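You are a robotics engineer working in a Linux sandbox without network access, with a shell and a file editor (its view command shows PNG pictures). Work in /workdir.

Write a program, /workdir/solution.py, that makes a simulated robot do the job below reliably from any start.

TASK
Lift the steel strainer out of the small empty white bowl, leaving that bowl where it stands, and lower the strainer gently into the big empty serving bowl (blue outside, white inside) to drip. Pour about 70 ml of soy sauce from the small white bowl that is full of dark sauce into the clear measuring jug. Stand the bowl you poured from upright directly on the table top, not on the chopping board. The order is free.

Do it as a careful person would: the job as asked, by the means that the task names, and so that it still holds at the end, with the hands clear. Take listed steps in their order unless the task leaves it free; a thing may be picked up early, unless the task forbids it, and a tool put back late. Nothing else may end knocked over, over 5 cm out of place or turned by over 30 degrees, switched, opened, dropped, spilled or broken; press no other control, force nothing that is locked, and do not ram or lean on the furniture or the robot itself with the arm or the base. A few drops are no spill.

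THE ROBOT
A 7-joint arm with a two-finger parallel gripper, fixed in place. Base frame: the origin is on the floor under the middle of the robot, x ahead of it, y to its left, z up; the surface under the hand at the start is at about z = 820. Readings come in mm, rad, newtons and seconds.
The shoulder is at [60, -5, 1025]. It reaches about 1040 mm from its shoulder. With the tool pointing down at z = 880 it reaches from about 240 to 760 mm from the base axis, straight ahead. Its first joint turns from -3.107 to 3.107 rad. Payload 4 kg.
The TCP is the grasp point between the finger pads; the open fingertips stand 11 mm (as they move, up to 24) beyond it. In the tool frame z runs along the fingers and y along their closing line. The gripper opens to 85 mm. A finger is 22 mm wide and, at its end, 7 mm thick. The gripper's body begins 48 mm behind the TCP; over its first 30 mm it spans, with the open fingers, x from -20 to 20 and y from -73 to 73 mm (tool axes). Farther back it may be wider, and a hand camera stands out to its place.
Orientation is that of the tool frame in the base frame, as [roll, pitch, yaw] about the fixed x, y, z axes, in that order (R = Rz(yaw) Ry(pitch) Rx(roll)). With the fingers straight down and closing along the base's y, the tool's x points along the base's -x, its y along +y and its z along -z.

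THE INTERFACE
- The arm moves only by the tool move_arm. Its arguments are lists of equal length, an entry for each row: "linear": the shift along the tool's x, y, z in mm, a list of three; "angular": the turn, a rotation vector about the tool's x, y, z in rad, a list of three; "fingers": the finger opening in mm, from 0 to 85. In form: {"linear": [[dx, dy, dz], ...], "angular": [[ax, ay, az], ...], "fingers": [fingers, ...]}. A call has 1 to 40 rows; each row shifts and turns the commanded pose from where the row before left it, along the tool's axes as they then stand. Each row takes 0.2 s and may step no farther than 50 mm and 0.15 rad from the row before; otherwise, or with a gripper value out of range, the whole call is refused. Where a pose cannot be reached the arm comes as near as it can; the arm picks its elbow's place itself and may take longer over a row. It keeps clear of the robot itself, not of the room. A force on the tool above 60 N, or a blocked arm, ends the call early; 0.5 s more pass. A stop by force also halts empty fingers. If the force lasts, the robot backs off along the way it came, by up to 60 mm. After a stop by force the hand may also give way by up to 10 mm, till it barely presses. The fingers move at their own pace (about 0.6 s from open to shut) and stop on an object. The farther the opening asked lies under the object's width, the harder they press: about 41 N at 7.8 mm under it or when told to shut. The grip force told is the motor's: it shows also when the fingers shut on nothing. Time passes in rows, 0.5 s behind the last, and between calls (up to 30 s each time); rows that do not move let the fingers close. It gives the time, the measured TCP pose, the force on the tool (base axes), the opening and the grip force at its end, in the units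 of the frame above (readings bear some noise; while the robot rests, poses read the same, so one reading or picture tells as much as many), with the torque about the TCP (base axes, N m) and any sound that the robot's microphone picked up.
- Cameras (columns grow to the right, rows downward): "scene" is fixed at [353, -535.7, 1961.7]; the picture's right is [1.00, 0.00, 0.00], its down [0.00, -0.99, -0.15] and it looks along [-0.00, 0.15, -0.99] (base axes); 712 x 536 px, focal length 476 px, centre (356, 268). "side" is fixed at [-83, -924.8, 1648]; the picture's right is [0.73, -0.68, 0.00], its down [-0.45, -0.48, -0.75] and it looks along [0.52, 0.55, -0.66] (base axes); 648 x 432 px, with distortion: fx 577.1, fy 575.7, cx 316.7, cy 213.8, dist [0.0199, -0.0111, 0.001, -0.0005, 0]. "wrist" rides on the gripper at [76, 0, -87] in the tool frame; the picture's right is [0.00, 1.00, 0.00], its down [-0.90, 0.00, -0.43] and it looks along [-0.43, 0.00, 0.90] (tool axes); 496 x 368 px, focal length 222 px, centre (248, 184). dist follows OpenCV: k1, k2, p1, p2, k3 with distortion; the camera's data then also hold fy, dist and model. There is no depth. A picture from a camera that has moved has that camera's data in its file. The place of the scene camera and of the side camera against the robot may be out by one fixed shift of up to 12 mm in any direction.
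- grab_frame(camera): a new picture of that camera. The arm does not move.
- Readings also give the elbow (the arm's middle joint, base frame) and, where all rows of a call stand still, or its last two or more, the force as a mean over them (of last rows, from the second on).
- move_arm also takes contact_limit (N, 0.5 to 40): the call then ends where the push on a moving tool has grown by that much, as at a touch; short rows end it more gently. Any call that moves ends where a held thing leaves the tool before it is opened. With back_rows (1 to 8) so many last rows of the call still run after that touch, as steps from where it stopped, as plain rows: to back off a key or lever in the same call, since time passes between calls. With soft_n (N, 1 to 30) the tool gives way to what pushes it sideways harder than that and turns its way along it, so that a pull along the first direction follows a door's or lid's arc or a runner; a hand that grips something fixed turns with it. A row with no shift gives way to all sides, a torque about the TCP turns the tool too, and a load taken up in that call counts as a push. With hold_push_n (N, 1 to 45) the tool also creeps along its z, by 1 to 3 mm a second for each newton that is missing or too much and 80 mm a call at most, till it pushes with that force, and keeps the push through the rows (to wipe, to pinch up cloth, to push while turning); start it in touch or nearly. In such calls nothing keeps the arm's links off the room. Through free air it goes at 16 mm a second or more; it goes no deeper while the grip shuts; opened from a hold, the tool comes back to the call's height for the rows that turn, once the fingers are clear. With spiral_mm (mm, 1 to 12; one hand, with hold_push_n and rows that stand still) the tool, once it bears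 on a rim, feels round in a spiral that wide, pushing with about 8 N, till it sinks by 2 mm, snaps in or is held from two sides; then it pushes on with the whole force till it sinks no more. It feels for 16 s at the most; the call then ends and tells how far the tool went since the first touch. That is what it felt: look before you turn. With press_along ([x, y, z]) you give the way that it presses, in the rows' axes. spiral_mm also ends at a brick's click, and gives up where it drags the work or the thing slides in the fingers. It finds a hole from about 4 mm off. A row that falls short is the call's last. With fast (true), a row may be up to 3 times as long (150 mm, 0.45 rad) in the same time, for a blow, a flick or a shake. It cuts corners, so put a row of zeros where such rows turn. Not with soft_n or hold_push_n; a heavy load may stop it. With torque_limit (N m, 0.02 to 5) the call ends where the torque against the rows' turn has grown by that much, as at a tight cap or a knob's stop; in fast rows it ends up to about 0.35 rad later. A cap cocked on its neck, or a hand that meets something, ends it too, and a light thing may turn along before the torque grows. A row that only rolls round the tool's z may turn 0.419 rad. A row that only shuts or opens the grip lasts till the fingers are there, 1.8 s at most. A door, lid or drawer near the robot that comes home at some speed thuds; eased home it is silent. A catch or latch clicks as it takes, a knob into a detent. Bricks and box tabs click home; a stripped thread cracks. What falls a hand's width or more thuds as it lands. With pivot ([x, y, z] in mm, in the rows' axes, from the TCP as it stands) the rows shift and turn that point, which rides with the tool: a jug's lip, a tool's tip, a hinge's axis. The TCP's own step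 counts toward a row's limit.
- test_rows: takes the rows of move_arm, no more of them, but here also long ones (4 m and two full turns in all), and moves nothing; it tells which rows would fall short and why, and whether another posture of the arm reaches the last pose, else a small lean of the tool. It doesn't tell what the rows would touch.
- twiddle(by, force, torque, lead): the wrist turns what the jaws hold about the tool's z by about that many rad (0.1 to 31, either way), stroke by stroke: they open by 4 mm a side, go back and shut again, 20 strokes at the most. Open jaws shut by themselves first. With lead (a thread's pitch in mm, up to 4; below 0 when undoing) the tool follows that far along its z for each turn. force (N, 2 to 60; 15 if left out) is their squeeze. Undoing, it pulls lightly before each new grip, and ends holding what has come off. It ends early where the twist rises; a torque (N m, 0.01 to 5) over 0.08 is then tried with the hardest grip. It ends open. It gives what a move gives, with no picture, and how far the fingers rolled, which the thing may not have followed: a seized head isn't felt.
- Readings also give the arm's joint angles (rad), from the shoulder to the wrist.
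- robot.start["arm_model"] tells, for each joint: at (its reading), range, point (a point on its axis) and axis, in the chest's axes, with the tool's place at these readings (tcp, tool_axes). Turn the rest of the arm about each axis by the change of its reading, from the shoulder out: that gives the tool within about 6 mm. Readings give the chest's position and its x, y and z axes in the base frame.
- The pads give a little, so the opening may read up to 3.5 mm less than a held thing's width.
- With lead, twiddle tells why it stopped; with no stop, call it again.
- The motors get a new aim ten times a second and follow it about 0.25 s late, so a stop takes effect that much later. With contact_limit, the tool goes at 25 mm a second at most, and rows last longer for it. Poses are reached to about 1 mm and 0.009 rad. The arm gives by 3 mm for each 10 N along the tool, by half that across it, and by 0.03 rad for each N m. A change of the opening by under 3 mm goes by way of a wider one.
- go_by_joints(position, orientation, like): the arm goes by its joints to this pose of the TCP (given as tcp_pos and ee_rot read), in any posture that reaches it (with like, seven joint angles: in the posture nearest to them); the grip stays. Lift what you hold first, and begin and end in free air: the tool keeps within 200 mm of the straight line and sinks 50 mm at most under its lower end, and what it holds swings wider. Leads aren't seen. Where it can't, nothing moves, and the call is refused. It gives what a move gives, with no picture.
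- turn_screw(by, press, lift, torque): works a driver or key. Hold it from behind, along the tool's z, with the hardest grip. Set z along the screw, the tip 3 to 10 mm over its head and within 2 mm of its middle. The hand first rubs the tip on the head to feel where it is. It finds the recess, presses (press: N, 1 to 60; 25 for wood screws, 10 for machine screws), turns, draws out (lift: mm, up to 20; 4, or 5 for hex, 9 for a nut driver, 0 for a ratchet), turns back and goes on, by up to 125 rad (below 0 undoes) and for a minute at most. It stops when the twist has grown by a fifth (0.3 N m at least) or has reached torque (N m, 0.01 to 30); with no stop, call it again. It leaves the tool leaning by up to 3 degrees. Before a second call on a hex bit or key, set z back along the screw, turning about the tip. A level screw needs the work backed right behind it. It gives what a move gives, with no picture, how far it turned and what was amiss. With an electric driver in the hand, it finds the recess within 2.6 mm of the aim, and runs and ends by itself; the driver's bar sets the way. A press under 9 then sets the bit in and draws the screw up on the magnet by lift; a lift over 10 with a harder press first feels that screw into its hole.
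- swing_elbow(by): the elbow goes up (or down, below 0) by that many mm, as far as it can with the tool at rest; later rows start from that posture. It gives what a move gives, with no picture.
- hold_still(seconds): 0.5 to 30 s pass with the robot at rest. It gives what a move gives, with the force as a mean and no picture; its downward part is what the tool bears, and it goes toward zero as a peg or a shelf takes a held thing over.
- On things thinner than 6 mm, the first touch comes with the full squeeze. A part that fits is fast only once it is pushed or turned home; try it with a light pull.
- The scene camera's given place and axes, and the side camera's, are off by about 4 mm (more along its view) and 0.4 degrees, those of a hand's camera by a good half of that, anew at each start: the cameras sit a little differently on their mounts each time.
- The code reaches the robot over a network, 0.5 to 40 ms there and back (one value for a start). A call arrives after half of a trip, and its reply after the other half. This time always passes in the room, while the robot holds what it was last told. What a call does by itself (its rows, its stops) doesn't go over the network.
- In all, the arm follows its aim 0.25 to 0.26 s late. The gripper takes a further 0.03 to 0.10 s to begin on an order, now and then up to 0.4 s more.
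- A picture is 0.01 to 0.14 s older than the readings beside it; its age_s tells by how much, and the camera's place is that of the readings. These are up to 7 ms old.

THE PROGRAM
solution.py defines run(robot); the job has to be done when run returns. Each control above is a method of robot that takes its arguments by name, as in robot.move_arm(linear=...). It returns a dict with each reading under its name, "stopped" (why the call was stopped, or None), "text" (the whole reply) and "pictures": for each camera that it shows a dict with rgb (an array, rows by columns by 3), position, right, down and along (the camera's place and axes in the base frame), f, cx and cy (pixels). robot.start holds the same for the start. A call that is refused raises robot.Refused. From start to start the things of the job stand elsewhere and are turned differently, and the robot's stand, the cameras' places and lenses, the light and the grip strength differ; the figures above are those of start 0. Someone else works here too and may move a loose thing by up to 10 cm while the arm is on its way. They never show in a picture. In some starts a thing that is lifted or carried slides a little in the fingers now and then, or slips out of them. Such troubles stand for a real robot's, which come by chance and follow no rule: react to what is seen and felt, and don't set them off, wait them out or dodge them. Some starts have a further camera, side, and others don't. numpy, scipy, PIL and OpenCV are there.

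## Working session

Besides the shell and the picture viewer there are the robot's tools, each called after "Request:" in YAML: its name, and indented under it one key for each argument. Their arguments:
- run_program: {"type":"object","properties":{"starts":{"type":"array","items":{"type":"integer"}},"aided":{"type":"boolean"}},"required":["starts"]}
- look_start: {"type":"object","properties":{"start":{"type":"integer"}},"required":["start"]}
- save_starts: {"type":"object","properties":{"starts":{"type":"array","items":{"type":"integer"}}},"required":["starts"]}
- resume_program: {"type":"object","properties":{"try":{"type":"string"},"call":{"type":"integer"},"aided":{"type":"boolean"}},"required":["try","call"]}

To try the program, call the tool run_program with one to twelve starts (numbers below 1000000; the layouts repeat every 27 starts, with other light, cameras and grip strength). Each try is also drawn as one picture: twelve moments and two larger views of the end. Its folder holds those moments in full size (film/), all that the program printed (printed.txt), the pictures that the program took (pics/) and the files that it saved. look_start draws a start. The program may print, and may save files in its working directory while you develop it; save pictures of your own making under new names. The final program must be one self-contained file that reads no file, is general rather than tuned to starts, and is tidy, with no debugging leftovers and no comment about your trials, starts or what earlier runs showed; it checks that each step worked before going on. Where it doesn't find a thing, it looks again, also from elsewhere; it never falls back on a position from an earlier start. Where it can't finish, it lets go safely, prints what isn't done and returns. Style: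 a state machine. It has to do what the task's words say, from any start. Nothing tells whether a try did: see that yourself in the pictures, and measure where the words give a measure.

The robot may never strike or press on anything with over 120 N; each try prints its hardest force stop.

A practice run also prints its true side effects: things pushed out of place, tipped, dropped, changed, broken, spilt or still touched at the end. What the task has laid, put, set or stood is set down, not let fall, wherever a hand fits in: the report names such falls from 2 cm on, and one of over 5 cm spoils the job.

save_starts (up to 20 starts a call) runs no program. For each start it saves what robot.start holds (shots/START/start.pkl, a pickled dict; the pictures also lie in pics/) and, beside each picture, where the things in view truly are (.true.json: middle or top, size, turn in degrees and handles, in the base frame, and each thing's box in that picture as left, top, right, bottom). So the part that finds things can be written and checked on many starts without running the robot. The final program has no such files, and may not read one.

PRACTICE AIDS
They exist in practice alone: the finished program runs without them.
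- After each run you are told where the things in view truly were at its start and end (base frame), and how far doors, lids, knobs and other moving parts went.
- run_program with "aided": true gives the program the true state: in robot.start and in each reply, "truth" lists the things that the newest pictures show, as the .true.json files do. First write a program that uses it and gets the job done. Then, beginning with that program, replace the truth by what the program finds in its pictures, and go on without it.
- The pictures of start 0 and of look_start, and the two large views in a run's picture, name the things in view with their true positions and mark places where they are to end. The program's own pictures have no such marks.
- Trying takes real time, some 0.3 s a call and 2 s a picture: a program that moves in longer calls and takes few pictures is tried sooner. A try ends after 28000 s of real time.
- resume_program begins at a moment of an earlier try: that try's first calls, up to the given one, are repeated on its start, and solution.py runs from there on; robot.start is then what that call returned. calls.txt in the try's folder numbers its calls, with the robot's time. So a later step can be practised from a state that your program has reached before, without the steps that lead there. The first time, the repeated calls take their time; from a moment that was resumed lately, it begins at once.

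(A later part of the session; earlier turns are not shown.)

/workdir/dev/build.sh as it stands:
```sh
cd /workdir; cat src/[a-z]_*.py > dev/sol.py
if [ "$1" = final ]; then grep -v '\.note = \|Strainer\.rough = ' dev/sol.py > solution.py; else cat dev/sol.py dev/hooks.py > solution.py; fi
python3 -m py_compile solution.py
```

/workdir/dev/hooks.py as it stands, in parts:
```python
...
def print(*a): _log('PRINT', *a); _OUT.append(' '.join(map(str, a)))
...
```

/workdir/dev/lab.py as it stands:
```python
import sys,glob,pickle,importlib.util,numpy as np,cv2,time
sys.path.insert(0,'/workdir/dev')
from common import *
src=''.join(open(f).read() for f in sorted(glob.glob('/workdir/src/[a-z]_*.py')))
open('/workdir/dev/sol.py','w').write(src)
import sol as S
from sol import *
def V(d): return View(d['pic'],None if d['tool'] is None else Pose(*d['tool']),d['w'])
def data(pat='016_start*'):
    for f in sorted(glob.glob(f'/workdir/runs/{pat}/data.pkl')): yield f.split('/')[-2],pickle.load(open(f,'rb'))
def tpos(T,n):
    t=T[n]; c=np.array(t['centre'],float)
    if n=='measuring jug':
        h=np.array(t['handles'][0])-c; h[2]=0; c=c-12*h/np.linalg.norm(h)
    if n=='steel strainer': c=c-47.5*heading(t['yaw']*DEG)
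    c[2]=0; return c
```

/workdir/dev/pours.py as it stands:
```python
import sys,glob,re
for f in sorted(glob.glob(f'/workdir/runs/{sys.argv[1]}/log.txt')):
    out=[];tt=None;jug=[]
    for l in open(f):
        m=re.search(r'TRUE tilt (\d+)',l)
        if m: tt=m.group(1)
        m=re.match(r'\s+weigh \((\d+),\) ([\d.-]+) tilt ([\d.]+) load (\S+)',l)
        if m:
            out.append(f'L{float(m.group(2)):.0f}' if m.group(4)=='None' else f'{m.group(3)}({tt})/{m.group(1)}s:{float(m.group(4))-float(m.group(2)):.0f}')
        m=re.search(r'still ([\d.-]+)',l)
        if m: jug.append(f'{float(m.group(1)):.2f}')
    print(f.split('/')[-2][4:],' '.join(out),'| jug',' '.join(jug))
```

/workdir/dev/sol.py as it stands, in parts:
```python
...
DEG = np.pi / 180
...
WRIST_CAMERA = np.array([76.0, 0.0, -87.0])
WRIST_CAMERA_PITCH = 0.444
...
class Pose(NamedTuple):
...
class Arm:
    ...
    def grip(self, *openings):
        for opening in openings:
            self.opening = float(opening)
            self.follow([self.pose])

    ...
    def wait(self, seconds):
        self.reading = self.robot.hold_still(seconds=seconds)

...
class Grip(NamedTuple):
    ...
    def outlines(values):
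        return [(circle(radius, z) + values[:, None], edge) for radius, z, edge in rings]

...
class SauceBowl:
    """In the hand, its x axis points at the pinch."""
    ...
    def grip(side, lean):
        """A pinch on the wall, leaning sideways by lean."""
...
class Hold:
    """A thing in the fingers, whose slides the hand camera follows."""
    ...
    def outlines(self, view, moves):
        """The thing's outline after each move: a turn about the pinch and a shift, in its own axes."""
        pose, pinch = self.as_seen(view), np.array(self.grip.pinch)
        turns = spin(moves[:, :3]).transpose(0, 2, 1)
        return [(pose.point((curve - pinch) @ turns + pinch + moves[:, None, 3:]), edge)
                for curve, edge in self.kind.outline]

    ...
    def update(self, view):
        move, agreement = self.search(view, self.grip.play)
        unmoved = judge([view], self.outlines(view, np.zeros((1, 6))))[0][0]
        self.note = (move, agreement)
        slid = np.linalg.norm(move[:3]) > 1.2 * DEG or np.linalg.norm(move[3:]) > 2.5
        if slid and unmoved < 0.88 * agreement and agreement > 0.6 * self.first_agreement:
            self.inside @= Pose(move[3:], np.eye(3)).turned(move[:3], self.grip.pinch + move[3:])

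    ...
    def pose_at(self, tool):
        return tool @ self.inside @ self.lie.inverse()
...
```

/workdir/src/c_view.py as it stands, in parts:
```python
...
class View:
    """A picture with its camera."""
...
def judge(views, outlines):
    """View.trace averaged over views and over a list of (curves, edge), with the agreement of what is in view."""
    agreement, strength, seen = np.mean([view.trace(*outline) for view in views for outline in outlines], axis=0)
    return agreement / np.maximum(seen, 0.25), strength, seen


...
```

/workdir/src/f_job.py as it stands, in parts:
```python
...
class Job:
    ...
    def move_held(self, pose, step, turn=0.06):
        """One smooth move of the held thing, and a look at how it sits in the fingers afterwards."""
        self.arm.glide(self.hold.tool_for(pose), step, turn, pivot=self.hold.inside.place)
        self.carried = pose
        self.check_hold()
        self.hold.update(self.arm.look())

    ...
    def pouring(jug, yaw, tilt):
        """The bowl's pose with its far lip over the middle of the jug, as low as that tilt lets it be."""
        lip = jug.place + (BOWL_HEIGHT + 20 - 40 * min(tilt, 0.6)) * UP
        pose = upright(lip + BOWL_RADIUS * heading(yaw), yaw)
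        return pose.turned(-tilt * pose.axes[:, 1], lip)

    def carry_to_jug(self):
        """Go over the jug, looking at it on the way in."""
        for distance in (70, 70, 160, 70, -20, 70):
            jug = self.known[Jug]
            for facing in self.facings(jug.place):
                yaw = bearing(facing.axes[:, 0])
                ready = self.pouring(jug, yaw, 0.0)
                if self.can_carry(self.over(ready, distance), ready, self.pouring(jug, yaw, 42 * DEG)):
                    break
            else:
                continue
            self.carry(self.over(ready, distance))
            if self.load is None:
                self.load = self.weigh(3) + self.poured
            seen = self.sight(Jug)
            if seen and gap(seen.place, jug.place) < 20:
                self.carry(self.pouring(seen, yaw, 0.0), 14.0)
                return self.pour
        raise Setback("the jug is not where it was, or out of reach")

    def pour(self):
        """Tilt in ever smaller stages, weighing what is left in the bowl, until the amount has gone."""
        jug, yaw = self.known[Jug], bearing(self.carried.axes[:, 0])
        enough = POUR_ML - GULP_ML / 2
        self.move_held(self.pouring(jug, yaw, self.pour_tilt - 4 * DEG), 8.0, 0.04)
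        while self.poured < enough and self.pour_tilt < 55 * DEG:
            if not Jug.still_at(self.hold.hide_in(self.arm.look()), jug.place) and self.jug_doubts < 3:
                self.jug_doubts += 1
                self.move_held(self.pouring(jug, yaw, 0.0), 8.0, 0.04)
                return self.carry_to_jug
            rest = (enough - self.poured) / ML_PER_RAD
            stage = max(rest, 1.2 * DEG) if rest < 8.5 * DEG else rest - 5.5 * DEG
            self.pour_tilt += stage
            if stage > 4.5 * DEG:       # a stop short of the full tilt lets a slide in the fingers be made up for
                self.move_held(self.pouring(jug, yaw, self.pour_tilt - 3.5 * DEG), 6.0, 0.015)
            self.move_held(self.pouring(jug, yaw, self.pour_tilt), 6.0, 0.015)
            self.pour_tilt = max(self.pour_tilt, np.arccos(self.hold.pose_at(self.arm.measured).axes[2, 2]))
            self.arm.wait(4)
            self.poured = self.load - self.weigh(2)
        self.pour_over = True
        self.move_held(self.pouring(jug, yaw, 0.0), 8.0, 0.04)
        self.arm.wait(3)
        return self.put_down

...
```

View /workdir/dev/p237.png

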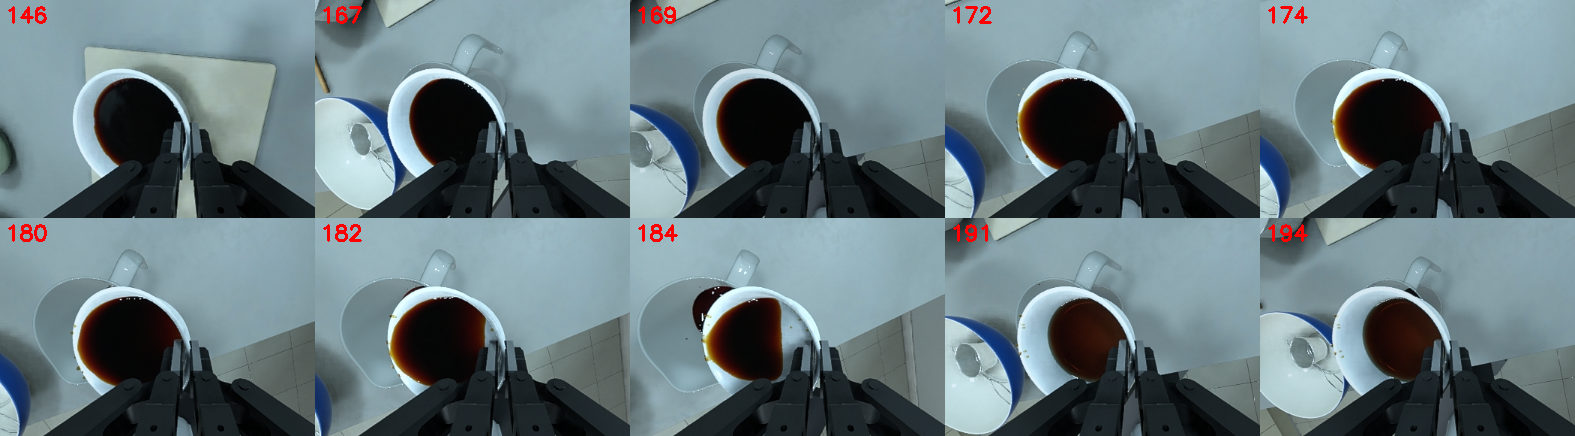

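```bash
cd /workdir/dev && sed -n '/^class View/,/^class Grid/p' ../src/c_view.py | head -90; sed -n '/^def judge/,$p' ../src/c_view.py | head -60; cat > ev16.py <<'E'
from lab import *
import json
np.set_printoptions(precision=2,suppress=True,linewidth=200)
D='/workdir/runs/039_start237/pics/'
def load(n):
    j=json.load(open(f'{D}{n}_wrist.json')); j['rgb']=cv2.imread(f'{D}{n}_wrist.png')[...,::-1].copy()
    R=np.column_stack([j['right'],j['down'],j['along']])
    s,c=np.sin(WRIST_CAMERA_PITCH),np.cos(WRIST_CAMERA_PITCH)
    C=np.column_stack([(0,1,0),(-c,0,-s),(-s,0,c)])
    A=Rotation.from_matrix(R@C.T).as_matrix()
    return View(j,Pose(np.array(j['position'])-A@WRIST_CAMERA,A),5.3)
vs={n:load(n) for n in (146,148,151,153,155,158,165,167,169,172,174,180,182,184,191,194)}
best=None
for side in (1,-1):
    h=Hold(SauceBowl,SauceBowl.grip(side,0.0),vs[146])
    if best is None or h.first_agreement>best.first_agreement: best=h
h=best; print(h.offset,h.first_agreement); first=h.inside
for n,v in vs.items():
    un=judge([v],h.outlines(v,np.zeros((1,6))))[0][0]
    h.update(v); m,a=h.note
    print(n,'move',m[:3]/DEG,m[3:],'agr %.2f unmoved %.2f'%(a,un),'tilt now %.1f'%(np.arccos((v.tool@h.inside).axes[2,2])/DEG),'tilt unslid %.1f'%(np.arccos(min(1,(v.tool@first).axes[2,2]))/DEG))
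E
python3 ev16.py
```

```text
class View:
    """A picture with its camera."""

    def __init__(self, picture, tool=None, opening=0.0):
        axes = np.column_stack([picture[name] for name in ("right", "down", "along")])
        self.camera = Pose(np.array(picture["position"], float), axes)
        self.focal = np.array([picture["f"], picture.get("fy", picture["f"])])
        self.centre = np.array([picture["cx"], picture["cy"]]) - 0.5
        self.distortion = picture.get("dist")
        self.tool = tool
        self.fields = {}
        self.rgb = np.asarray(picture["rgb"], np.float32)
        self.grey = cv2.GaussianBlur(self.rgb.mean(axis=2), (0, 0), 0.7)
        self.white = np.percentile(self.grey, 99)
        self.usable = np.zeros(self.grey.shape, np.uint8)
        self.usable[2:-2, 2:-2] = 1
        if tool is not None:
            self.mask_fingers(opening / 2)

    def wires(self):
        ground = cv2.medianBlur(self.rgb.astype(np.uint8), 11)
        uneven = cv2.morphologyEx(ground, cv2.MORPH_GRADIENT, np.ones((9, 9), np.uint8)).max(axis=2)
        thin = np.abs(self.rgb - ground).mean(axis=2) * np.clip(2 - uneven / 9, 0, 1)
        return cv2.GaussianBlur(thin.astype(np.float32), (0, 0), 1.0)

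    def brightness(self, edge):
        """The image in which to look for that kind of edge."""
        return self.wires if edge is Edge.WIRE else self.grey

    def mask_fingers(self, half):
        for side in (-1, 1):
            pad = box_corners((-13, 13), (side * (half - 2), side * (half + 15)), (-20, FINGERTIP + 1))
            links = np.vstack([box_corners((-15, 15), (side * (half - 2), side * (half + 16)), (-15,)),
                               box_corners((-15, 15), (side * (half - 2), side * (half + 30)), (-26,)),
                               box_corners((-21, 21), (0, side * 72), (-70,))])
            self.hide(self.tool.point(pad))
            self.hide(self.tool.point(links))

    def hide(self, points):
        """Leave out what the hull of these points covers."""
        cv2.fillConvexPoly(self.usable, cv2.convexHull(self.project(points).round().astype(np.int32)), 0)
        self.fields.clear()

    def project(self, points):
        local = (points - self.camera.place) @ self.camera.axes
        flat = np.clip(local[..., :2] / np.maximum(local[..., 2:], 1e-3), -2.0, 2.0)
        if self.distortion is not None:
            k1, k2, p1, p2, k3 = self.distortion
            x, y = flat[..., 0], flat[..., 1]
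            r2 = np.minimum(x * x + y * y, 1.0)
            stretch = 1 + r2 * (k1 + r2 * (k2 + r2 * k3))
            flat = np.stack([x * stretch + 2 * p1 * x * y + p2 * (r2 + 2 * x * x),
                             y * stretch + 2 * p2 * x * y + p1 * (r2 + 2 * y * y)], axis=-1)
        return (self.centre + self.focal * flat).astype(np.float32)

    @staticmethod
    def sample(image, pixels):
        """The image's values at a table of pixels; zero outside."""
        return cv2.remap(np.asarray(image, np.float32), pixels, None, cv2.INTER_LINEAR)

    def trace(self, curves, edge):
        """How well edges follow each of many counter-clockwise curves (curve, point, xyz).

        Returns the agreement (up to 1), the same weighted by contrast, and the share of each curve in view.
        """
        if edge not in self.fields:
            field, contrast = edge.field(self.brightness(edge), self.usable > 0)
            self.fields[edge] = np.dstack([field.real, field.imag, np.sqrt(contrast), self.usable]).astype(np.float32)
        pixels = self.project(curves)
        along = np.gradient(pixels[..., 0] + 1j * pixels[..., 1], axis=1)
        wanted = edge.pattern(1j * along / (np.abs(along) + 1e-6))
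        real, imaginary, contrast, usable = self.sample(self.fields[edge], pixels).transpose(2, 0, 1)
        agreement = real * wanted.real + imaginary * wanted.imag
        return agreement.mean(axis=1), (agreement * contrast).mean(axis=1), usable.mean(axis=1)


def judge(views, outlines):
    """View.trace averaged over views and over a list of (curves, edge), with the agreement of what is in view."""
    agreement, strength, seen = np.mean([view.trace(*outline) for view in views for outline in outlines], axis=0)
    return agreement / np.maximum(seen, 0.25), strength, seen


def fit(views, outlines, start, spans):
    """Search round start, by ever narrower sampling, for the values that lay outlines(values) best on the pictures.

    outlines gives a list of (curves, edge) for a table of values.
    Returns the values, the agreement of what is in view, and the share in view.
    """
    dice = np.random.default_rng(0)
def judge(views, outlines):
    """View.trace averaged over views and over a list of (curves, edge), with the agreement of what is in view."""
    agreement, strength, seen = np.mean([view.trace(*outline) for view in views for outline in outlines], axis=0)
    return agreement / np.maximum(seen, 0.25), strength, seen


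def fit(views, outlines, start, spans):
    """Search round start, by ever narrower sampling, for the values that lay outlines(values) best on the pictures.

    outlines gives a list of (curves, edge) for a table of values.
    Returns the values, the agreement of what is in view, and the share in view.
    """
    dice = np.random.default_rng(0)
    values = np.vstack([start, start + dice.uniform(-1, 1, (900, len(start))) * spans])
    for _ in range(7):
        agreement, strength, seen = judge(views, outlines(values))
        ranking = np.argsort(-strength)[:20]
        best = values[ranking]
        drawn = dice.multivariate_normal(best[:8].mean(axis=0), 1.5 * np.atleast_2d(np.cov(best.T)), 300)
        values = np.vstack([best, start + np.clip(drawn - start, -1.4 * np.array(spans), 1.4 * np.array(spans))])
    return best[0], agreement[ranking[0]], seen[ranking[0]]


class Grid:
    """Square cells over a patch of the table."""

    def __init__(self, centre, reach, cell):
        steps = np.arange(-reach, reach + cell, cell)
        self.cell = cell
        self.points = np.stack([*np.meshgrid(centre[0] + steps, centre[1] + steps), np.zeros((len(steps),) * 2)], -1)

    def distances(self, place):
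        return np.linalg.norm(self.points[..., :2] - place[:2], axis=-1)

    def within(self, place, radius):
        return self.distances(place) < radius

    def offsets(self, radius):
        steps = np.arange(-int(radius / self.cell) - 3, int(radius / self.cell) + 4) * self.cell
        return steps[None, :] + 1j * steps[:, None]

    def mean_over(self, field, weights):
        """Round every cell, the real part of the field's mean under complex weights."""
        total = sum(cv2.filter2D(part(field).astype(np.float32), -1, part(weights), borderType=cv2.BORDER_CONSTANT)
                    for part in (np.real, np.imag) if part(weights).any())
        return total / np.abs(weights).sum()

    def edges(self, view, z, edge):
        """The view's edges (as by Edge.field) as they would run at height z."""
        pixels = view.project(self.points + z * UP)
        usable = ndimage.binary_erosion(view.sample(view.usable, pixels) > 0.99, iterations=2)
        return edge.field(view.sample(view.brightness(edge), pixels), usable)[0]

    def ring(self, view, radius, z, edge):
        """For every cell, how well the view shows a level circle round it at height z."""
        field = self.edges(view, z, edge)
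        offsets = self.offsets(radius)
        band = np.exp(-0.5 * ((np.abs(offsets) - radius) / (0.6 * self.cell)) ** 2)
        return np.maximum(self.mean_over(field, band * edge.pattern(np.exp(1j * np.angle(offsets)))), 0.0)

[0.58 2.84 7.78] 0.17807384
146 move [-10.1    6.16   2.9 ] [0.1  0.   0.36] agr 0.97 unmoved 0.18 tilt now 6.0 tilt unslid 11.3
148 move [ 1.03 -4.37 -0.3 ] [2.68 0.   9.33] agr 0.96 unmoved 0.96 tilt now 6.1 tilt unslid 11.4
151 move [ 1.17 -4.34 -0.33] [2.7  0.   9.42] agr 0.92 unmoved 0.76 tilt now 3.0 tilt unslid 11.4
153 move [-0.09 -0.79  0.03] [0.47 0.   1.64] agr 0.93 unmoved 0.89 tilt now 3.0 tilt unslid 11.4
155 move [ 0.06 -0.57 -0.02] [0.41 0.   1.45] agr 0.94 unmoved 0.92 tilt now 3.3 tilt unslid 11.4
158 move [-0.12  1.26  0.03] [-0.63  0.   -2.21] agr 0.91 unmoved 0.94 tilt now 3.3 tilt unslid 11.6
165 move [-0.02  1.24  0.  ] [-0.63  0.   -2.19] agr 0.90 unmoved 0.93 tilt now 3.3 tilt unslid 11.6
167 move [-0.76  4.1   0.22] [-2.11  0.   -7.37] agr 0.96 unmoved 0.93 tilt now 3.4 tilt unslid 11.5
169 move [-0.6   4.56  0.17] [-2.38  0.   -8.28] agr 0.96 unmoved 0.94 tilt now 8.5 tilt unslid 15.3
172 move [-0.53  4.06  0.15] [-2.17  0.   -7.58] agr 0.97 unmoved 0.90 tilt now 19.5 tilt unslid 23.6
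174 move [-0.57  4.07  0.16] [-2.17  0.   -7.57] agr 0.96 unmoved 0.83 tilt now 18.7 tilt unslid 26.7
180 move [ 0.05 -0.05 -0.01] [0.01 0.   0.03] agr 0.97 unmoved 0.97 tilt now 18.7 tilt unslid 26.7
182 move [ 0.22  0.06 -0.06] [-0.06  0.   -0.22] agr 0.94 unmoved 0.95 tilt now 23.1 tilt unslid 30.9
184 move [ 1.07  0.56 -0.31] [-0.43  0.   -1.52] agr 0.90 unmoved 0.93 tilt now 31.9 tilt unslid 39.2
191 move [ 0.16  0.51 -0.04] [-0.18  0.   -0.63] agr 0.97 unmoved 0.97 tilt now 1.5 tilt unslid 12.7
194 move [-0.01  1.01  0.  ] [-0.47  0.   -1.63] agr 0.91 unmoved 0.90 tilt now 1.6 tilt unslid 12.7
```

```bash
cd /workdir/dev && python3 - <<'E'
s=open('ev16.py').read()
s=s.replace("for side in (1,-1):\n    h=Hold(SauceBowl,SauceBowl.grip(side,0.0),vs[146])","for side,lean in itertools.product((1,-1),(0,12,-12,24,-24)):\n    h=Hold(SauceBowl,SauceBowl.grip(side,lean*DEG),vs[146])\n    if (vs[146].tool@h.inside).axes[2,2]<0.999: continue")
open('ev16.py','w').write(s)
E
python3 ev16.py
```

```text
[ 0.98  1.5  -3.18] 0.9941833
146 move [ 0.18  0.81 -0.05] [-0.43  0.   -1.51] agr 0.99 unmoved 0.99 tilt now 0.3 tilt unslid 0.3
148 move [ 0.23  0.51 -0.07] [-0.25  0.   -0.86] agr 0.99 unmoved 0.99 tilt now 0.3 tilt unslid 0.3
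151 move [ 0.29  0.73 -0.08] [-0.32  0.   -1.11] agr 0.97 unmoved 0.98 tilt now 0.3 tilt unslid 0.3
153 move [ 0.15  0.83 -0.04] [-0.35  0.   -1.24] agr 0.99 unmoved 0.99 tilt now 0.3 tilt unslid 0.3
155 move [ 0.42  1.35 -0.12] [-0.56  0.   -1.95] agr 0.98 unmoved 0.96 tilt now 0.2 tilt unslid 0.2
158 move [ 0.29  1.08 -0.08] [-0.51  0.   -1.8 ] agr 0.96 unmoved 0.95 tilt now 0.2 tilt unslid 0.2
165 move [ 0.39  1.06 -0.11] [-0.47  0.   -1.65] agr 0.96 unmoved 0.95 tilt now 0.2 tilt unslid 0.2
167 move [ 0.34  1.4  -0.1 ] [-0.57  0.   -1.99] agr 0.97 unmoved 0.97 tilt now 0.2 tilt unslid 0.2
169 move [ 0.38  1.51 -0.11] [-0.66  0.   -2.29] agr 1.00 unmoved 0.97 tilt now 9.8 tilt unslid 9.8
172 move [ 0.42  1.67 -0.12] [-0.71  0.   -2.47] agr 0.98 unmoved 0.85 tilt now 19.7 tilt unslid 21.4
174 move [-0.01 -0.19  0.  ] [0.08 0.   0.29] agr 0.90 unmoved 0.90 tilt now 22.9 tilt unslid 24.6
180 move [ 0.11 -0.5  -0.03] [0.13 0.   0.45] agr 0.90 unmoved 0.88 tilt now 22.9 tilt unslid 24.6
182 move [-0.08  2.16  0.02] [-1.28  0.   -4.47] agr 0.72 unmoved 0.66 tilt now 27.3 tilt unslid 29.0
184 move [ 0.16 -0.46 -0.05] [0.2  0.   0.69] agr 0.81 unmoved 0.80 tilt now 36.1 tilt unslid 37.7
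191 move [ 0.12 -0.09 -0.03] [0.06 0.   0.21] agr 0.99 unmoved 0.99 tilt now 4.9 tilt unslid 6.6
194 move [ 0.22 -0.02 -0.06] [-0.02  0.   -0.07] agr 0.95 unmoved 0.95 tilt now 4.9 tilt unslid 6.6
```

```bash
cd /workdir && cat > dev/ev17.py <<'E'
import glob,re,numpy as np
rows=[]
for f in sorted(sum((glob.glob(f'/workdir/runs/{r}_*/log.txt') for r in ('023','029','034','037')),[])):
    prev=None; st=''; first=1
    for l in open(f):
        if l.startswith('STATE'): st=l.split()[1]
        if l.strip().startswith('hold ['): prev=None; bowl=st=='grip_bowl'; first=float(l.split()[-1])
        m=re.match(r'\s+track \[(.*?)\] \[(.*?)\] tilt ([\d.]+) ([\d.]+) TRUE tilt (\d+) err \[(.*?)\]',l)
        if not m or not bowl: continue
        rot=np.array(eval(m[1])); e=np.linalg.norm([float(x) for x in m[6].split()]); dt=float(m[3])-int(m[5])
        if prev is not None and np.abs(rot-prev[0]).max()>0.05 and e<40:
            rows.append((round(float(m[4])/first,2),f.split('/')[-2],st[:8],np.round(rot-prev[0])[:2].tolist(),f'err {prev[1]:.0f}->{e:.0f} dtilt {prev[2]:.0f}->{dt:.0f}'))
        prev=(rot,e,dt)
for r in sorted(rows): print(*r)
E
python3 dev/ev17.py | cut -c1-100
```

```text
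0.62 029_start156 pour [-4.0, -1.0] err 4->4 dtilt -3->-1
0.63 034_start137 put_down [1.0, 1.0] err 4->6 dtilt -3->-2
0.65 029_start137 pour [-2.0, 2.0] err 5->6 dtilt -0->2
0.65 034_start137 carry_to [-4.0, 1.0] err 6->3 dtilt 1->-2
0.65 037_start26 put_down [-2.0, -1.0] err 4->3 dtilt 0->2
0.66 034_start156 pour [3.0, 0.0] err 2->4 dtilt 1->-2
0.68 029_start150 put_down [-2.0, 1.0] err 1->3 dtilt -2->0
0.7 023_start137 put_down [-5.0, -4.0] err 5->10 dtilt -5->4
0.71 023_start147 put_down [1.0, -1.0] err 2->2 dtilt 1->0
0.71 029_start156 pour [2.0, 0.0] err 3->4 dtilt -0->-3
0.72 023_start140 put_down [-2.0, 0.0] err 1->1 dtilt 0->0
0.72 029_start137 pour [3.0, 1.0] err 6->8 dtilt 2->-2
0.72 034_start137 carry_to [2.0, -0.0] err 3->6 dtilt -2->0
0.72 034_start137 pour [-3.0, 0.0] err 11->5 dtilt -7->-3
0.73 023_start141 put_down [2.0, -2.0] err 7->4 dtilt -3->-2
0.73 023_start142 pour [-1.0, -0.0] err 3->2 dtilt -1->0
0.73 034_start137 pour [3.0, 0.0] err 5->11 dtilt -4->-6
0.73 034_start155 put_down [-14.0, -1.0] err 22->8 dtilt -23->-2
0.74 023_start137 put_down [-1.0, 1.0] err 7->10 dtilt -4->-4
0.74 023_start137 put_down [-1.0, 2.0] err 11->13 dtilt -8->-7
0.74 023_start147 pour [3.0, -1.0] err 2->0 dtilt 1->1
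0.75 023_start141 pour [1.0, 1.0] err 5->6 dtilt 4->2
0.75 029_start154 pour [-1.0, 1.0] err 1->1 dtilt 1->1
0.76 023_start137 put_down [2.0, -2.0] err 12->7 dtilt -7->-4
0.76 023_start137 put_down [2.0, -1.0] err 10->7 dtilt -6->-4
0.76 029_start149 put_down [3.0, 0.0] err 2->6 dtilt -1->2
0.77 029_start152 pour [-2.0, 0.0] err 1->1 dtilt 2->2
0.79 023_start141 carry_to [-7.0, 0.0] err 3->6 dtilt -1->2
0.8 037_start18 pour [2.0, 1.0] err 4->5 dtilt -0->-3
0.81 029_start141 pour [1.0, 0.0] err 5->4 dtilt -0->-2
0.81 037_start6 pour [1.0, 1.0] err 2->2 dtilt 2->1
0.82 023_start137 put_down [-1.0, 2.0] err 13->12 dtilt -7->-5
0.83 037_start141 pour [1.0, 1.0] err 3->4 dtilt -1->2
0.84 029_start150 carry_to [1.0, 0.0] err 1->1 dtilt -1->0
0.85 023_start137 put_down [-3.0, 0.0] err 2->4 dtilt -2->-0
0.85 023_start138 pour [1.0, 0.0] err 1->1 dtilt 1->0
0.86 023_start137 put_down [-2.0, 2.0] err 7->9 dtilt -4->-4
0.86 023_start147 pour [2.0, -0.0] err 1->2 dtilt -1->1
0.86 023_start147 put_down [-1.0, 0.0] err 1->2 dtilt -1->1
0.86 023_start148 pour [-5.0, -0.0] err 2->2 dtilt 0->0
0.89 023_start141 put_down [-0.0, 2.0] err 7->7 dtilt -1->-3
0.89 034_start212 put_down [-4.0, -4.0] err 2->3 dtilt -1->-0
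0.9 023_start147 pour [-1.0, 0.0] err 2->1 dtilt 0->-1
0.91 023_start141 pour [-0.0, -2.0] err 6->7 dtilt 3->-1
0.91 023_start144 put_down [-3.0, -1.0] err 2->1 dtilt -1->1
0.91 029_start137 carry_to [1.0, 1.0] err 5->7 dtilt -2->0
0.91 029_start153 pour [1.0, 1.0] err 2->3 dtilt 0->0
0.91 034_start137 carry_to [2.0, -1.0] err 2->6 dtilt -2->1
0.91 034_start137 carry_to [2.0, 1.0] err 3->3 dtilt -1->1
0.91 037_start18 pour [-1.0, 0.0] err 5->5 dtilt -3->-2
0.92 023_start137 pour [-2.0, 1.0] err 2->2 dtilt 0->-0
0.92 023_start144 put_down [-3.0, 0.0] err 1->1 dtilt 1->1
0.92 029_start151 carry_to [3.0, 1.0] err 3->6 dtilt -2->1
0.93 023_start138 put_down [1.0, -0.0] err 3->5 dtilt -1->0
0.93 023_start139 lift_bow [1.0, 0.0] err 2->3 dtilt -1->0
0.93 023_start142 put_down [-1.0, -1.0] err 2->2 dtilt -1->0
0.93 029_start141 pour [-3.0, 1.0] err 6->6 dtilt -0->-0
0.94 023_start137 carry_to [-2.0, -0.0] err 210->2 dtilt 0->1
0.94 023_start140 carry_to [1.0, 0.0] err 1->1 dtilt 0->1
0.94 023_start148 pour [-1.0, -1.0] err 2->1 dtilt -1->1
0.94 029_start141 put_down [-1.0, -1.0] err 4->4 dtilt -2->-1
0.94 037_start141 pour [-2.0, -0.0] err 4->6 dtilt 2->0
0.95 023_start146 pour [1.0, -0.0] err 1->1 dtilt 0->0
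0.95 037_start18 carry_to [2.0, 0.0] err 3->4 dtilt -2->1
0.96 023_start147 put_down [4.0, -1.0] err 1->1 dtilt 0->0
0.96 029_start141 lift_bow [-1.0, -1.0] err 6->5 dtilt -1->-0
0.96 037_start134 put_down [-1.0, -1.0] err 2->1 dtilt -1->1
0.97 023_start137 pour [2.0, -1.0] err 2->2 dtilt 2->1
0.97 023_start142 pour [1.0, -0.0] err 2->4 dtilt 0->1
0.97 023_start146 put_down [-1.0, 0.0] err 1->1 dtilt 0->-0
0.97 029_start149 put_down [2.0, 1.0] err 3->2 dtilt -2->0
0.97 029_start155 put_down [1.0, 1.0] err 2->1 dtilt -1->-0
0.97 034_start156 pour [-2.0, 1.0] err 4->2 dtilt -2->-0
0.98 023_start138 put_down [1.0, 1.0] err 1->4 dtilt -1->1
0.98 023_start140 pour [-4.0, -1.0] err 2->1 dtilt -1->1
0.98 023_start141 lift_bow [-2.0, 3.0] err 4->3 dtilt -1->0
0.98 023_start142 carry_to [1.0, 0.0] err 1->2 dtilt 0->-0
0.98 023_start144 put_down [1.0, 1.0] err 0->1 dtilt -1->-0
0.98 023_start145 put_down [1.0, 0.0] err 2->3 dtilt -1->0
0.98 023_start147 put_down [-1.0, 1.0] err 2->2 dtilt 0->0
0.98 029_start152 carry_to [-1.0, -1.0] err 0->1 dtilt -1->0
0.98 034_start212 carry_to [-6.0, -0.0] err 2->1 dtilt 0->0
0.99 023_start138 pour [-1.0, -1.0] err 2->1 dtilt 0->1
0.99 023_start143 carry_to [-1.0, -1.0] err 0->1 dtilt 0->1
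0.99 023_start145 put_down [1.0, 1.0] err 1->2 dtilt -2->-1
0.99 029_start147 carry_to [1.0, 1.0] err 1->1 dtilt -1->1
0.99 029_start147 put_down [-2.0, -2.0] err 2->1 dtilt -1->2
0.99 034_start156 carry_to [-2.0, 1.0] err 2->1 dtilt -1->1
0.99 037_start134 carry_to [1.0, 1.0] err 2->1 dtilt -1->0
0.99 037_start26 put_down [2.0, 0.0] err 1->4 dtilt -2->0
1.0 023_start144 carry_to [-1.0, -1.0] err 1->1 dtilt 0->2
1.0 023_start144 pour [1.0, 0.0] err 1->2 dtilt 2->-0
1.0 023_start145 carry_to [-1.0, -1.0] err 1->1 dtilt 0->1
1.0 023_start146 carry_to [-1.0, 0.0] err 1->1 dtilt -1->0
1.0 023_start147 carry_to [1.0, -0.0] err 1->2 dtilt 0->1
1.0 023_start148 pour [2.0, 1.0] err 2->1 dtilt 0->-1
1.0 029_start150 put_down [-1.0, -2.0] err 1->0 dtilt -1->2
1.0 029_start155 carry_to [-6.0, -0.0] err 2->1 dtilt 0->1
1.0 029_start155 lift_bow [-3.0, -0.0] err 2->3 dtilt -1->0
1.0 037_start153 carry_to [0.0, 2.0] err 4->5 dtilt -1->0
1.0 037_start26 pour [-0.0, -0.0] err 3->1 dtilt 1->2
1.01 023_start148 carry_to [-3.0, -0.0] err 1->2 dtilt -1->-1
1.01 029_start156 carry_to [0.0, 1.0] err 1->3 dtilt -1->0
1.01 029_start156 pour [-4.0, 0.0] err 3->3 dtilt -2->-0
1.01 029_start156 put_down [-6.0, -0.0] err 4->3 dtilt 0->0
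1.01 029_start156 put_down [-3.0, -0.0] err 3->3 dtilt 0->0
1.01 034_start155 carry_to [-0.0, 3.0] err 3->2 dtilt 0->-1
1.01 034_start155 pour [0.0, 5.0] err 2->4 dtilt 0->0
1.01 034_start155 put_down [-4.0, -1.0] err 2->2 dtilt -1->-0
1.02 023_start148 lift_bow [-3.0, -0.0] err 1->1 dtilt -1->0
1.02 034_start155 lift_bow [-10.0, 0.0] err 2->3 dtilt 0->-0
```

```bash
cd /workdir && python3 - <<'E'
p='src/f_job.py'; s=open(p).read()
old=s[s.index("            if stage > 4.5 * DEG:"):s.index("            self.arm.wait(4)\n")]
new='''            if stage > 4.5 * DEG:       # a slide may shorten the rest of the stage, but never lengthen it
                self.pour_tilt += min(0.0, self.tilt_bowl(jug, yaw, self.pour_tilt - 3.5 * DEG))
            self.pour_tilt += self.tilt_bowl(jug, yaw, self.pour_tilt)
'''
s=s.replace(old,new)
s=s.replace('''    def carry_to_jug(self):''','''    def tilt_bowl(self, jug, yaw, tilt):
        """Tilt it slowly over the jug. Returns the tilt that a slide in the fingers is seen to have added."""
        self.move_held(self.pouring(jug, yaw, tilt), 6.0, 0.015)
        return np.arccos(self.hold.pose_at(self.arm.pose).axes[2, 2]) - tilt

    def carry_to_jug(self):''')
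open(p,'w').write(s)
E
sed -n '/    def pour(self)/,/return self.put_down/p' src/f_job.py; sh dev/build.sh
```

```text
    def pour(self):
        """Tilt in ever smaller stages, weighing what is left in the bowl, until the amount has gone."""
        jug, yaw = self.known[Jug], bearing(self.carried.axes[:, 0])
        enough = POUR_ML - GULP_ML / 2
        self.move_held(self.pouring(jug, yaw, self.pour_tilt - 4 * DEG), 8.0, 0.04)
        while self.poured < enough and self.pour_tilt < 55 * DEG:
            if not Jug.still_at(self.hold.hide_in(self.arm.look()), jug.place) and self.jug_doubts < 3:
                self.jug_doubts += 1
                self.move_held(self.pouring(jug, yaw, 0.0), 8.0, 0.04)
                return self.carry_to_jug
            rest = (enough - self.poured) / ML_PER_RAD
            stage = max(rest, 1.2 * DEG) if rest < 8.5 * DEG else rest - 5.5 * DEG
            self.pour_tilt += stage
            if stage > 4.5 * DEG:       # a slide may shorten the rest of the stage, but never lengthen it
                self.pour_tilt += min(0.0, self.tilt_bowl(jug, yaw, self.pour_tilt - 3.5 * DEG))
            self.pour_tilt += self.tilt_bowl(jug, yaw, self.pour_tilt)
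            self.arm.wait(4)
            self.poured = self.load - self.weigh(2)
        self.pour_over = True
        self.move_held(self.pouring(jug, yaw, 0.0), 8.0, 0.04)
        self.arm.wait(3)
        return self.put_down
```

Request:
run_program:
  starts: [237,156,155,148,153,221]
  aided: true

```text
start 237: the program ran to its end; ended at 644 s after 195 calls; force stops 0; side effects: none; picture: runs/040_start237/film.png
truly, at the start (base frame, mm): steel strainer middle [560.0, -411.0, 851.0], turned 142.0 degrees; serving bowl middle [499.0, -63.0, 870.0], turned 144.0 degrees; small bowl middle [487.0, -566.0, 845.0], turned 13.0 degrees; measuring jug middle [325.0, -309.0, 892.0], turned -92.0 degrees; work table top [552.0, -410.0, 820.0], turned -135.0 degrees
truly, at the end (base frame, mm): steel strainer middle [482.0, -61.0, 861.0], turned 177.0 degrees; serving bowl middle [499.0, -63.0, 870.0], turned 144.0 degrees; small bowl middle [309.0, -484.0, 841.0], turned 39.0 degrees; measuring jug middle [325.0, -309.0, 892.0], turned -92.0 degrees; work table top [552.0, -410.0, 820.0], turned -135.0 degrees
slid sauce bowl [-5.8, -0.0, 0.01] | Done; about 66 ml poured. tilt 29.6

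start 156: the program ran to its end; ended at 506 s after 150 calls; force stops 0; side effects: none; picture: runs/040_start156/film.png
truly, at the start (base frame, mm): steel strainer middle [560.0, -411.0, 851.0], turned 142.0 degrees; serving bowl middle [499.0, -63.0, 870.0], turned 144.0 degrees; small bowl middle [487.0, -566.0, 845.0], turned 13.0 degrees; measuring jug middle [325.0, -309.0, 892.0], turned -92.0 degrees; work table top [552.0, -410.0, 820.0], turned -135.0 degrees
truly, at the end (base frame, mm): steel strainer middle [482.0, -65.0, 861.0], turned 179.0 degrees; serving bowl middle [499.0, -63.0, 870.0], turned 144.0 degrees; small bowl middle [307.0, -486.0, 841.0], turned 67.0 degrees; measuring jug middle [325.0, -309.0, 892.0], turned -92.0 degrees; work table top [552.0, -410.0, 820.0], turned -135.0 degrees
slid strainer [1.05, -5.56, 0.32] | slid sauce bowl [-3.62, 0.6, 0.03] | Done; about 72 ml poured. tilt 30.9

start 155: the program ran to its end; ended at 793 s after 206 calls; force stops 0; side effects: spilled 32 ml or g; something was spilt; picture: runs/040_start155/film.png
truly, at the start (base frame, mm): steel strainer middle [525.0, -376.0, 851.0], turned 142.0 degrees; serving bowl middle [432.0, -36.0, 870.0], turned -146.0 degrees; small bowl middle [461.0, -547.0, 845.0], turned 155.0 degrees; measuring jug middle [172.0, -331.0, 892.0], turned -142.0 degrees; work table top [516.0, -375.0, 820.0], turned -135.0 degrees
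truly, at the end (base frame, mm): steel strainer middle [417.0, -28.0, 861.0], turned 150.0 degrees; serving bowl middle [432.0, -36.0, 870.0], turned -146.0 degrees; small bowl middle [392.0, -288.0, 841.0], turned -25.0 degrees; measuring jug middle [172.0, -331.0, 892.0], turned -142.0 degrees; work table top [516.0, -375.0, 820.0], turned -135.0 degrees
lift_bowl: a move ended early (stopped in row 10: the held thing left the tool; the commanded pose is now the measured one) | slid sauce bowl [-10.41, 0.18, -0.04] | Done; about 67 ml poured. | The sauce bowl slipped from the fingers on the way, and may have spilt some sauce. tilt 45.2

start 148: the program ran to its end; ended at 523 s after 154 calls; force stops 0; side effects: none; picture: runs/040_start148/film.png
truly, at the start (base frame, mm): steel strainer middle [631.0, -411.0, 851.0], turned 142.0 degrees; serving bowl middle [608.0, -85.0, 870.0], turned -135.0 degrees; small bowl middle [540.0, -569.0, 845.0], turned 46.0 degrees; measuring jug middle [188.0, -446.0, 892.0], turned -78.0 degrees; work table top [622.0, -410.0, 820.0], turned -135.0 degrees
truly, at the end (base frame, mm): steel strainer middle [592.0, -82.0, 861.0], turned 172.0 degrees; serving bowl middle [608.0, -85.0, 870.0], turned -135.0 degrees; small bowl middle [419.0, -392.0, 841.0], turned 150.0 degrees; measuring jug middle [188.0, -446.0, 892.0], turned -78.0 degrees; work table top [622.0, -410.0, 820.0], turned -135.0 degrees
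truly, parts that move: right table drawer slides from 0 (shut) to 320 (open) mm: 0 at the start, 0 to 0 on the way, 0 at the end
slid sauce bowl [-12.11, -1.87, 0.13] | Done; about 72 ml poured. tilt 31.5

start 153: the program ran to its end; ended at 576 s after 156 calls; force stops 0; side effects: none; picture: runs/040_start153/film.png
truly, at the start (base frame, mm): steel strainer middle [595.0, -376.0, 851.0], turned 142.0 degrees; serving bowl middle [423.0, -107.0, 870.0], turned -39.0 degrees; small bowl middle [554.0, -684.0, 841.0], turned -112.0 degrees; measuring jug middle [182.0, -323.0, 892.0], turned -62.0 degrees; work table top [587.0, -375.0, 820.0], turned -135.0 degrees
truly, at the end (base frame, mm): steel strainer middle [409.0, -97.0, 861.0], turned 147.0 degrees; serving bowl middle [423.0, -107.0, 870.0], turned -39.0 degrees; small bowl middle [318.0, -452.0, 841.0], turned -47.0 degrees; measuring jug middle [182.0, -323.0, 892.0], turned -62.0 degrees; work table top [587.0, -375.0, 820.0], turned -135.0 degrees; right table drawer middle [216.0, -450.0, 721.0], slid to 0.0 (shut 0.0, open 320.0)
truly, parts that move: left table drawer slides from 0 (shut) to 320 (open) mm: 0 at the start, 0 to 0 on the way, 0 at the end; right table drawer slides from 0 (shut) to 320 (open) mm: 0 at the start, 0 to 0 on the way, 0 at the end
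Done; about 72 ml poured. tilt 32.5

start 221: the program ran to its end; ended at 643 s after 164 calls; force stops 0; side effects: none; picture: runs/040_start221/film.png
truly, at the start (base frame, mm): steel strainer middle [595.0, -376.0, 851.0], turned 142.0 degrees; serving bowl middle [441.0, -118.0, 870.0], turned 160.0 degrees; small bowl middle [535.0, -516.0, 845.0], turned 167.0 degrees; measuring jug middle [189.0, -298.0, 892.0], turned -13.0 degrees; work table top [587.0, -375.0, 820.0], turned -135.0 degrees; small bowl middle [630.0, -411.0, 845.0], turned 47.0 degrees; chopping board middle [575.0, -455.0, 822.0], turned 47.0 degrees
truly, at the end (base frame, mm): steel strainer middle [425.0, -112.0, 860.0], turned 162.0 degrees; serving bowl middle [441.0, -118.0, 870.0], turned 160.0 degrees; small bowl middle [315.0, -447.0, 841.0], turned -141.0 degrees; measuring jug middle [189.0, -298.0, 892.0], turned -13.0 degrees; work table top [587.0, -375.0, 820.0], turned -135.0 degrees
truly, parts that move: right table drawer slides from 0 (shut) to 320 (open) mm: 0 at the start, 0 to 0 on the way, 0 at the end
slid strainer [2.56, -6.13, 0.63] | slid sauce bowl [-4.86, 0.65, -0.07] | Done; about 74 ml poured. tilt 34.9
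```

```bash
cd /workdir && python3 dev/pours.py '040_*' | sed -e 's/|.*//'; grep -E "STATE (set_bowl_back|lift_bowl)" runs/040_start237/log.txt | tr '\n' ' '; echo; awk '/STATE lift_bowl/{p=1} /STATE carry_to_jug/{p=0} p' runs/040_start237/log.txt | grep -E "track|STATE" | cut -c1-120; sh dev/build.sh final && cp solution.py dev/final_v4.py && awk 'length>120' solution.py | wc -l; diff dev/final_v3.py solution.py | wc -l
```

```text
start148 L195 23.3(23)/60s:35 30.2(30)/60s:59 31.5(31)/60s:72 
start153 L194 23.3(22)/60s:26 26.6(25)/60s:44 31.3(29)/60s:64 32.5(31)/60s:72 
start155 L163 23.3(21)/60s:2 32.0(29)/60s:35 38.8(36)/60s:49 42.4(39)/60s:58 44.0(41)/60s:65 45.2(42)/60s:67 
start156 L192 23.3(23)/60s:37 29.6(29)/60s:59 30.9(31)/60s:72 
start221 L192 23.3(21)/60s:21 27.8(26)/60s:45 32.5(30)/60s:65 33.7(31)/60s:64 34.9(33)/60s:74 
start237 L192 23.3(23)/60s:40 27.2(29)/60s:61 28.4(30)/60s:63 29.6(31)/60s:66 
STATE lift_bowl 141.4 STATE set_bowl_back 143.3 STATE lift_bowl 212.2 
STATE lift_bowl 141.4
   track [-1.06, 0.28, -0.0] [-0.0, 0.0, 9.71] tilt 1.2 0.99 TRUE tilt 0 err [-2.  0.  1.]
STATE set_bowl_back 143.3
   track [-5.8, -0.0, 0.01] [0.01, 0.05, 12.25] tilt 4.7 0.99 TRUE tilt 4 err [ 0. -1. -1.]
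STATE release 146.2
STATE choose 153.4
STATE find_bowl 154.4
STATE grip_bowl 180.5
STATE lift_bowl 212.2
   track [0.0, 0.0, 0.0] [0.0, 0.0, 0.0] tilt 0.3 0.99 TRUE tilt 1 err [-0. -0. -0.]
   track [0.0, 0.0, 0.0] [0.0, 0.0, 0.0] tilt 0.2 0.99 TRUE tilt 1 err [ 0.  0. -0.]
   track [0.0, 0.0, 0.0] [0.0, 0.0, 0.0] tilt 0.2 0.99 TRUE tilt 1 err [-0. -0. -0.]
0
15
```

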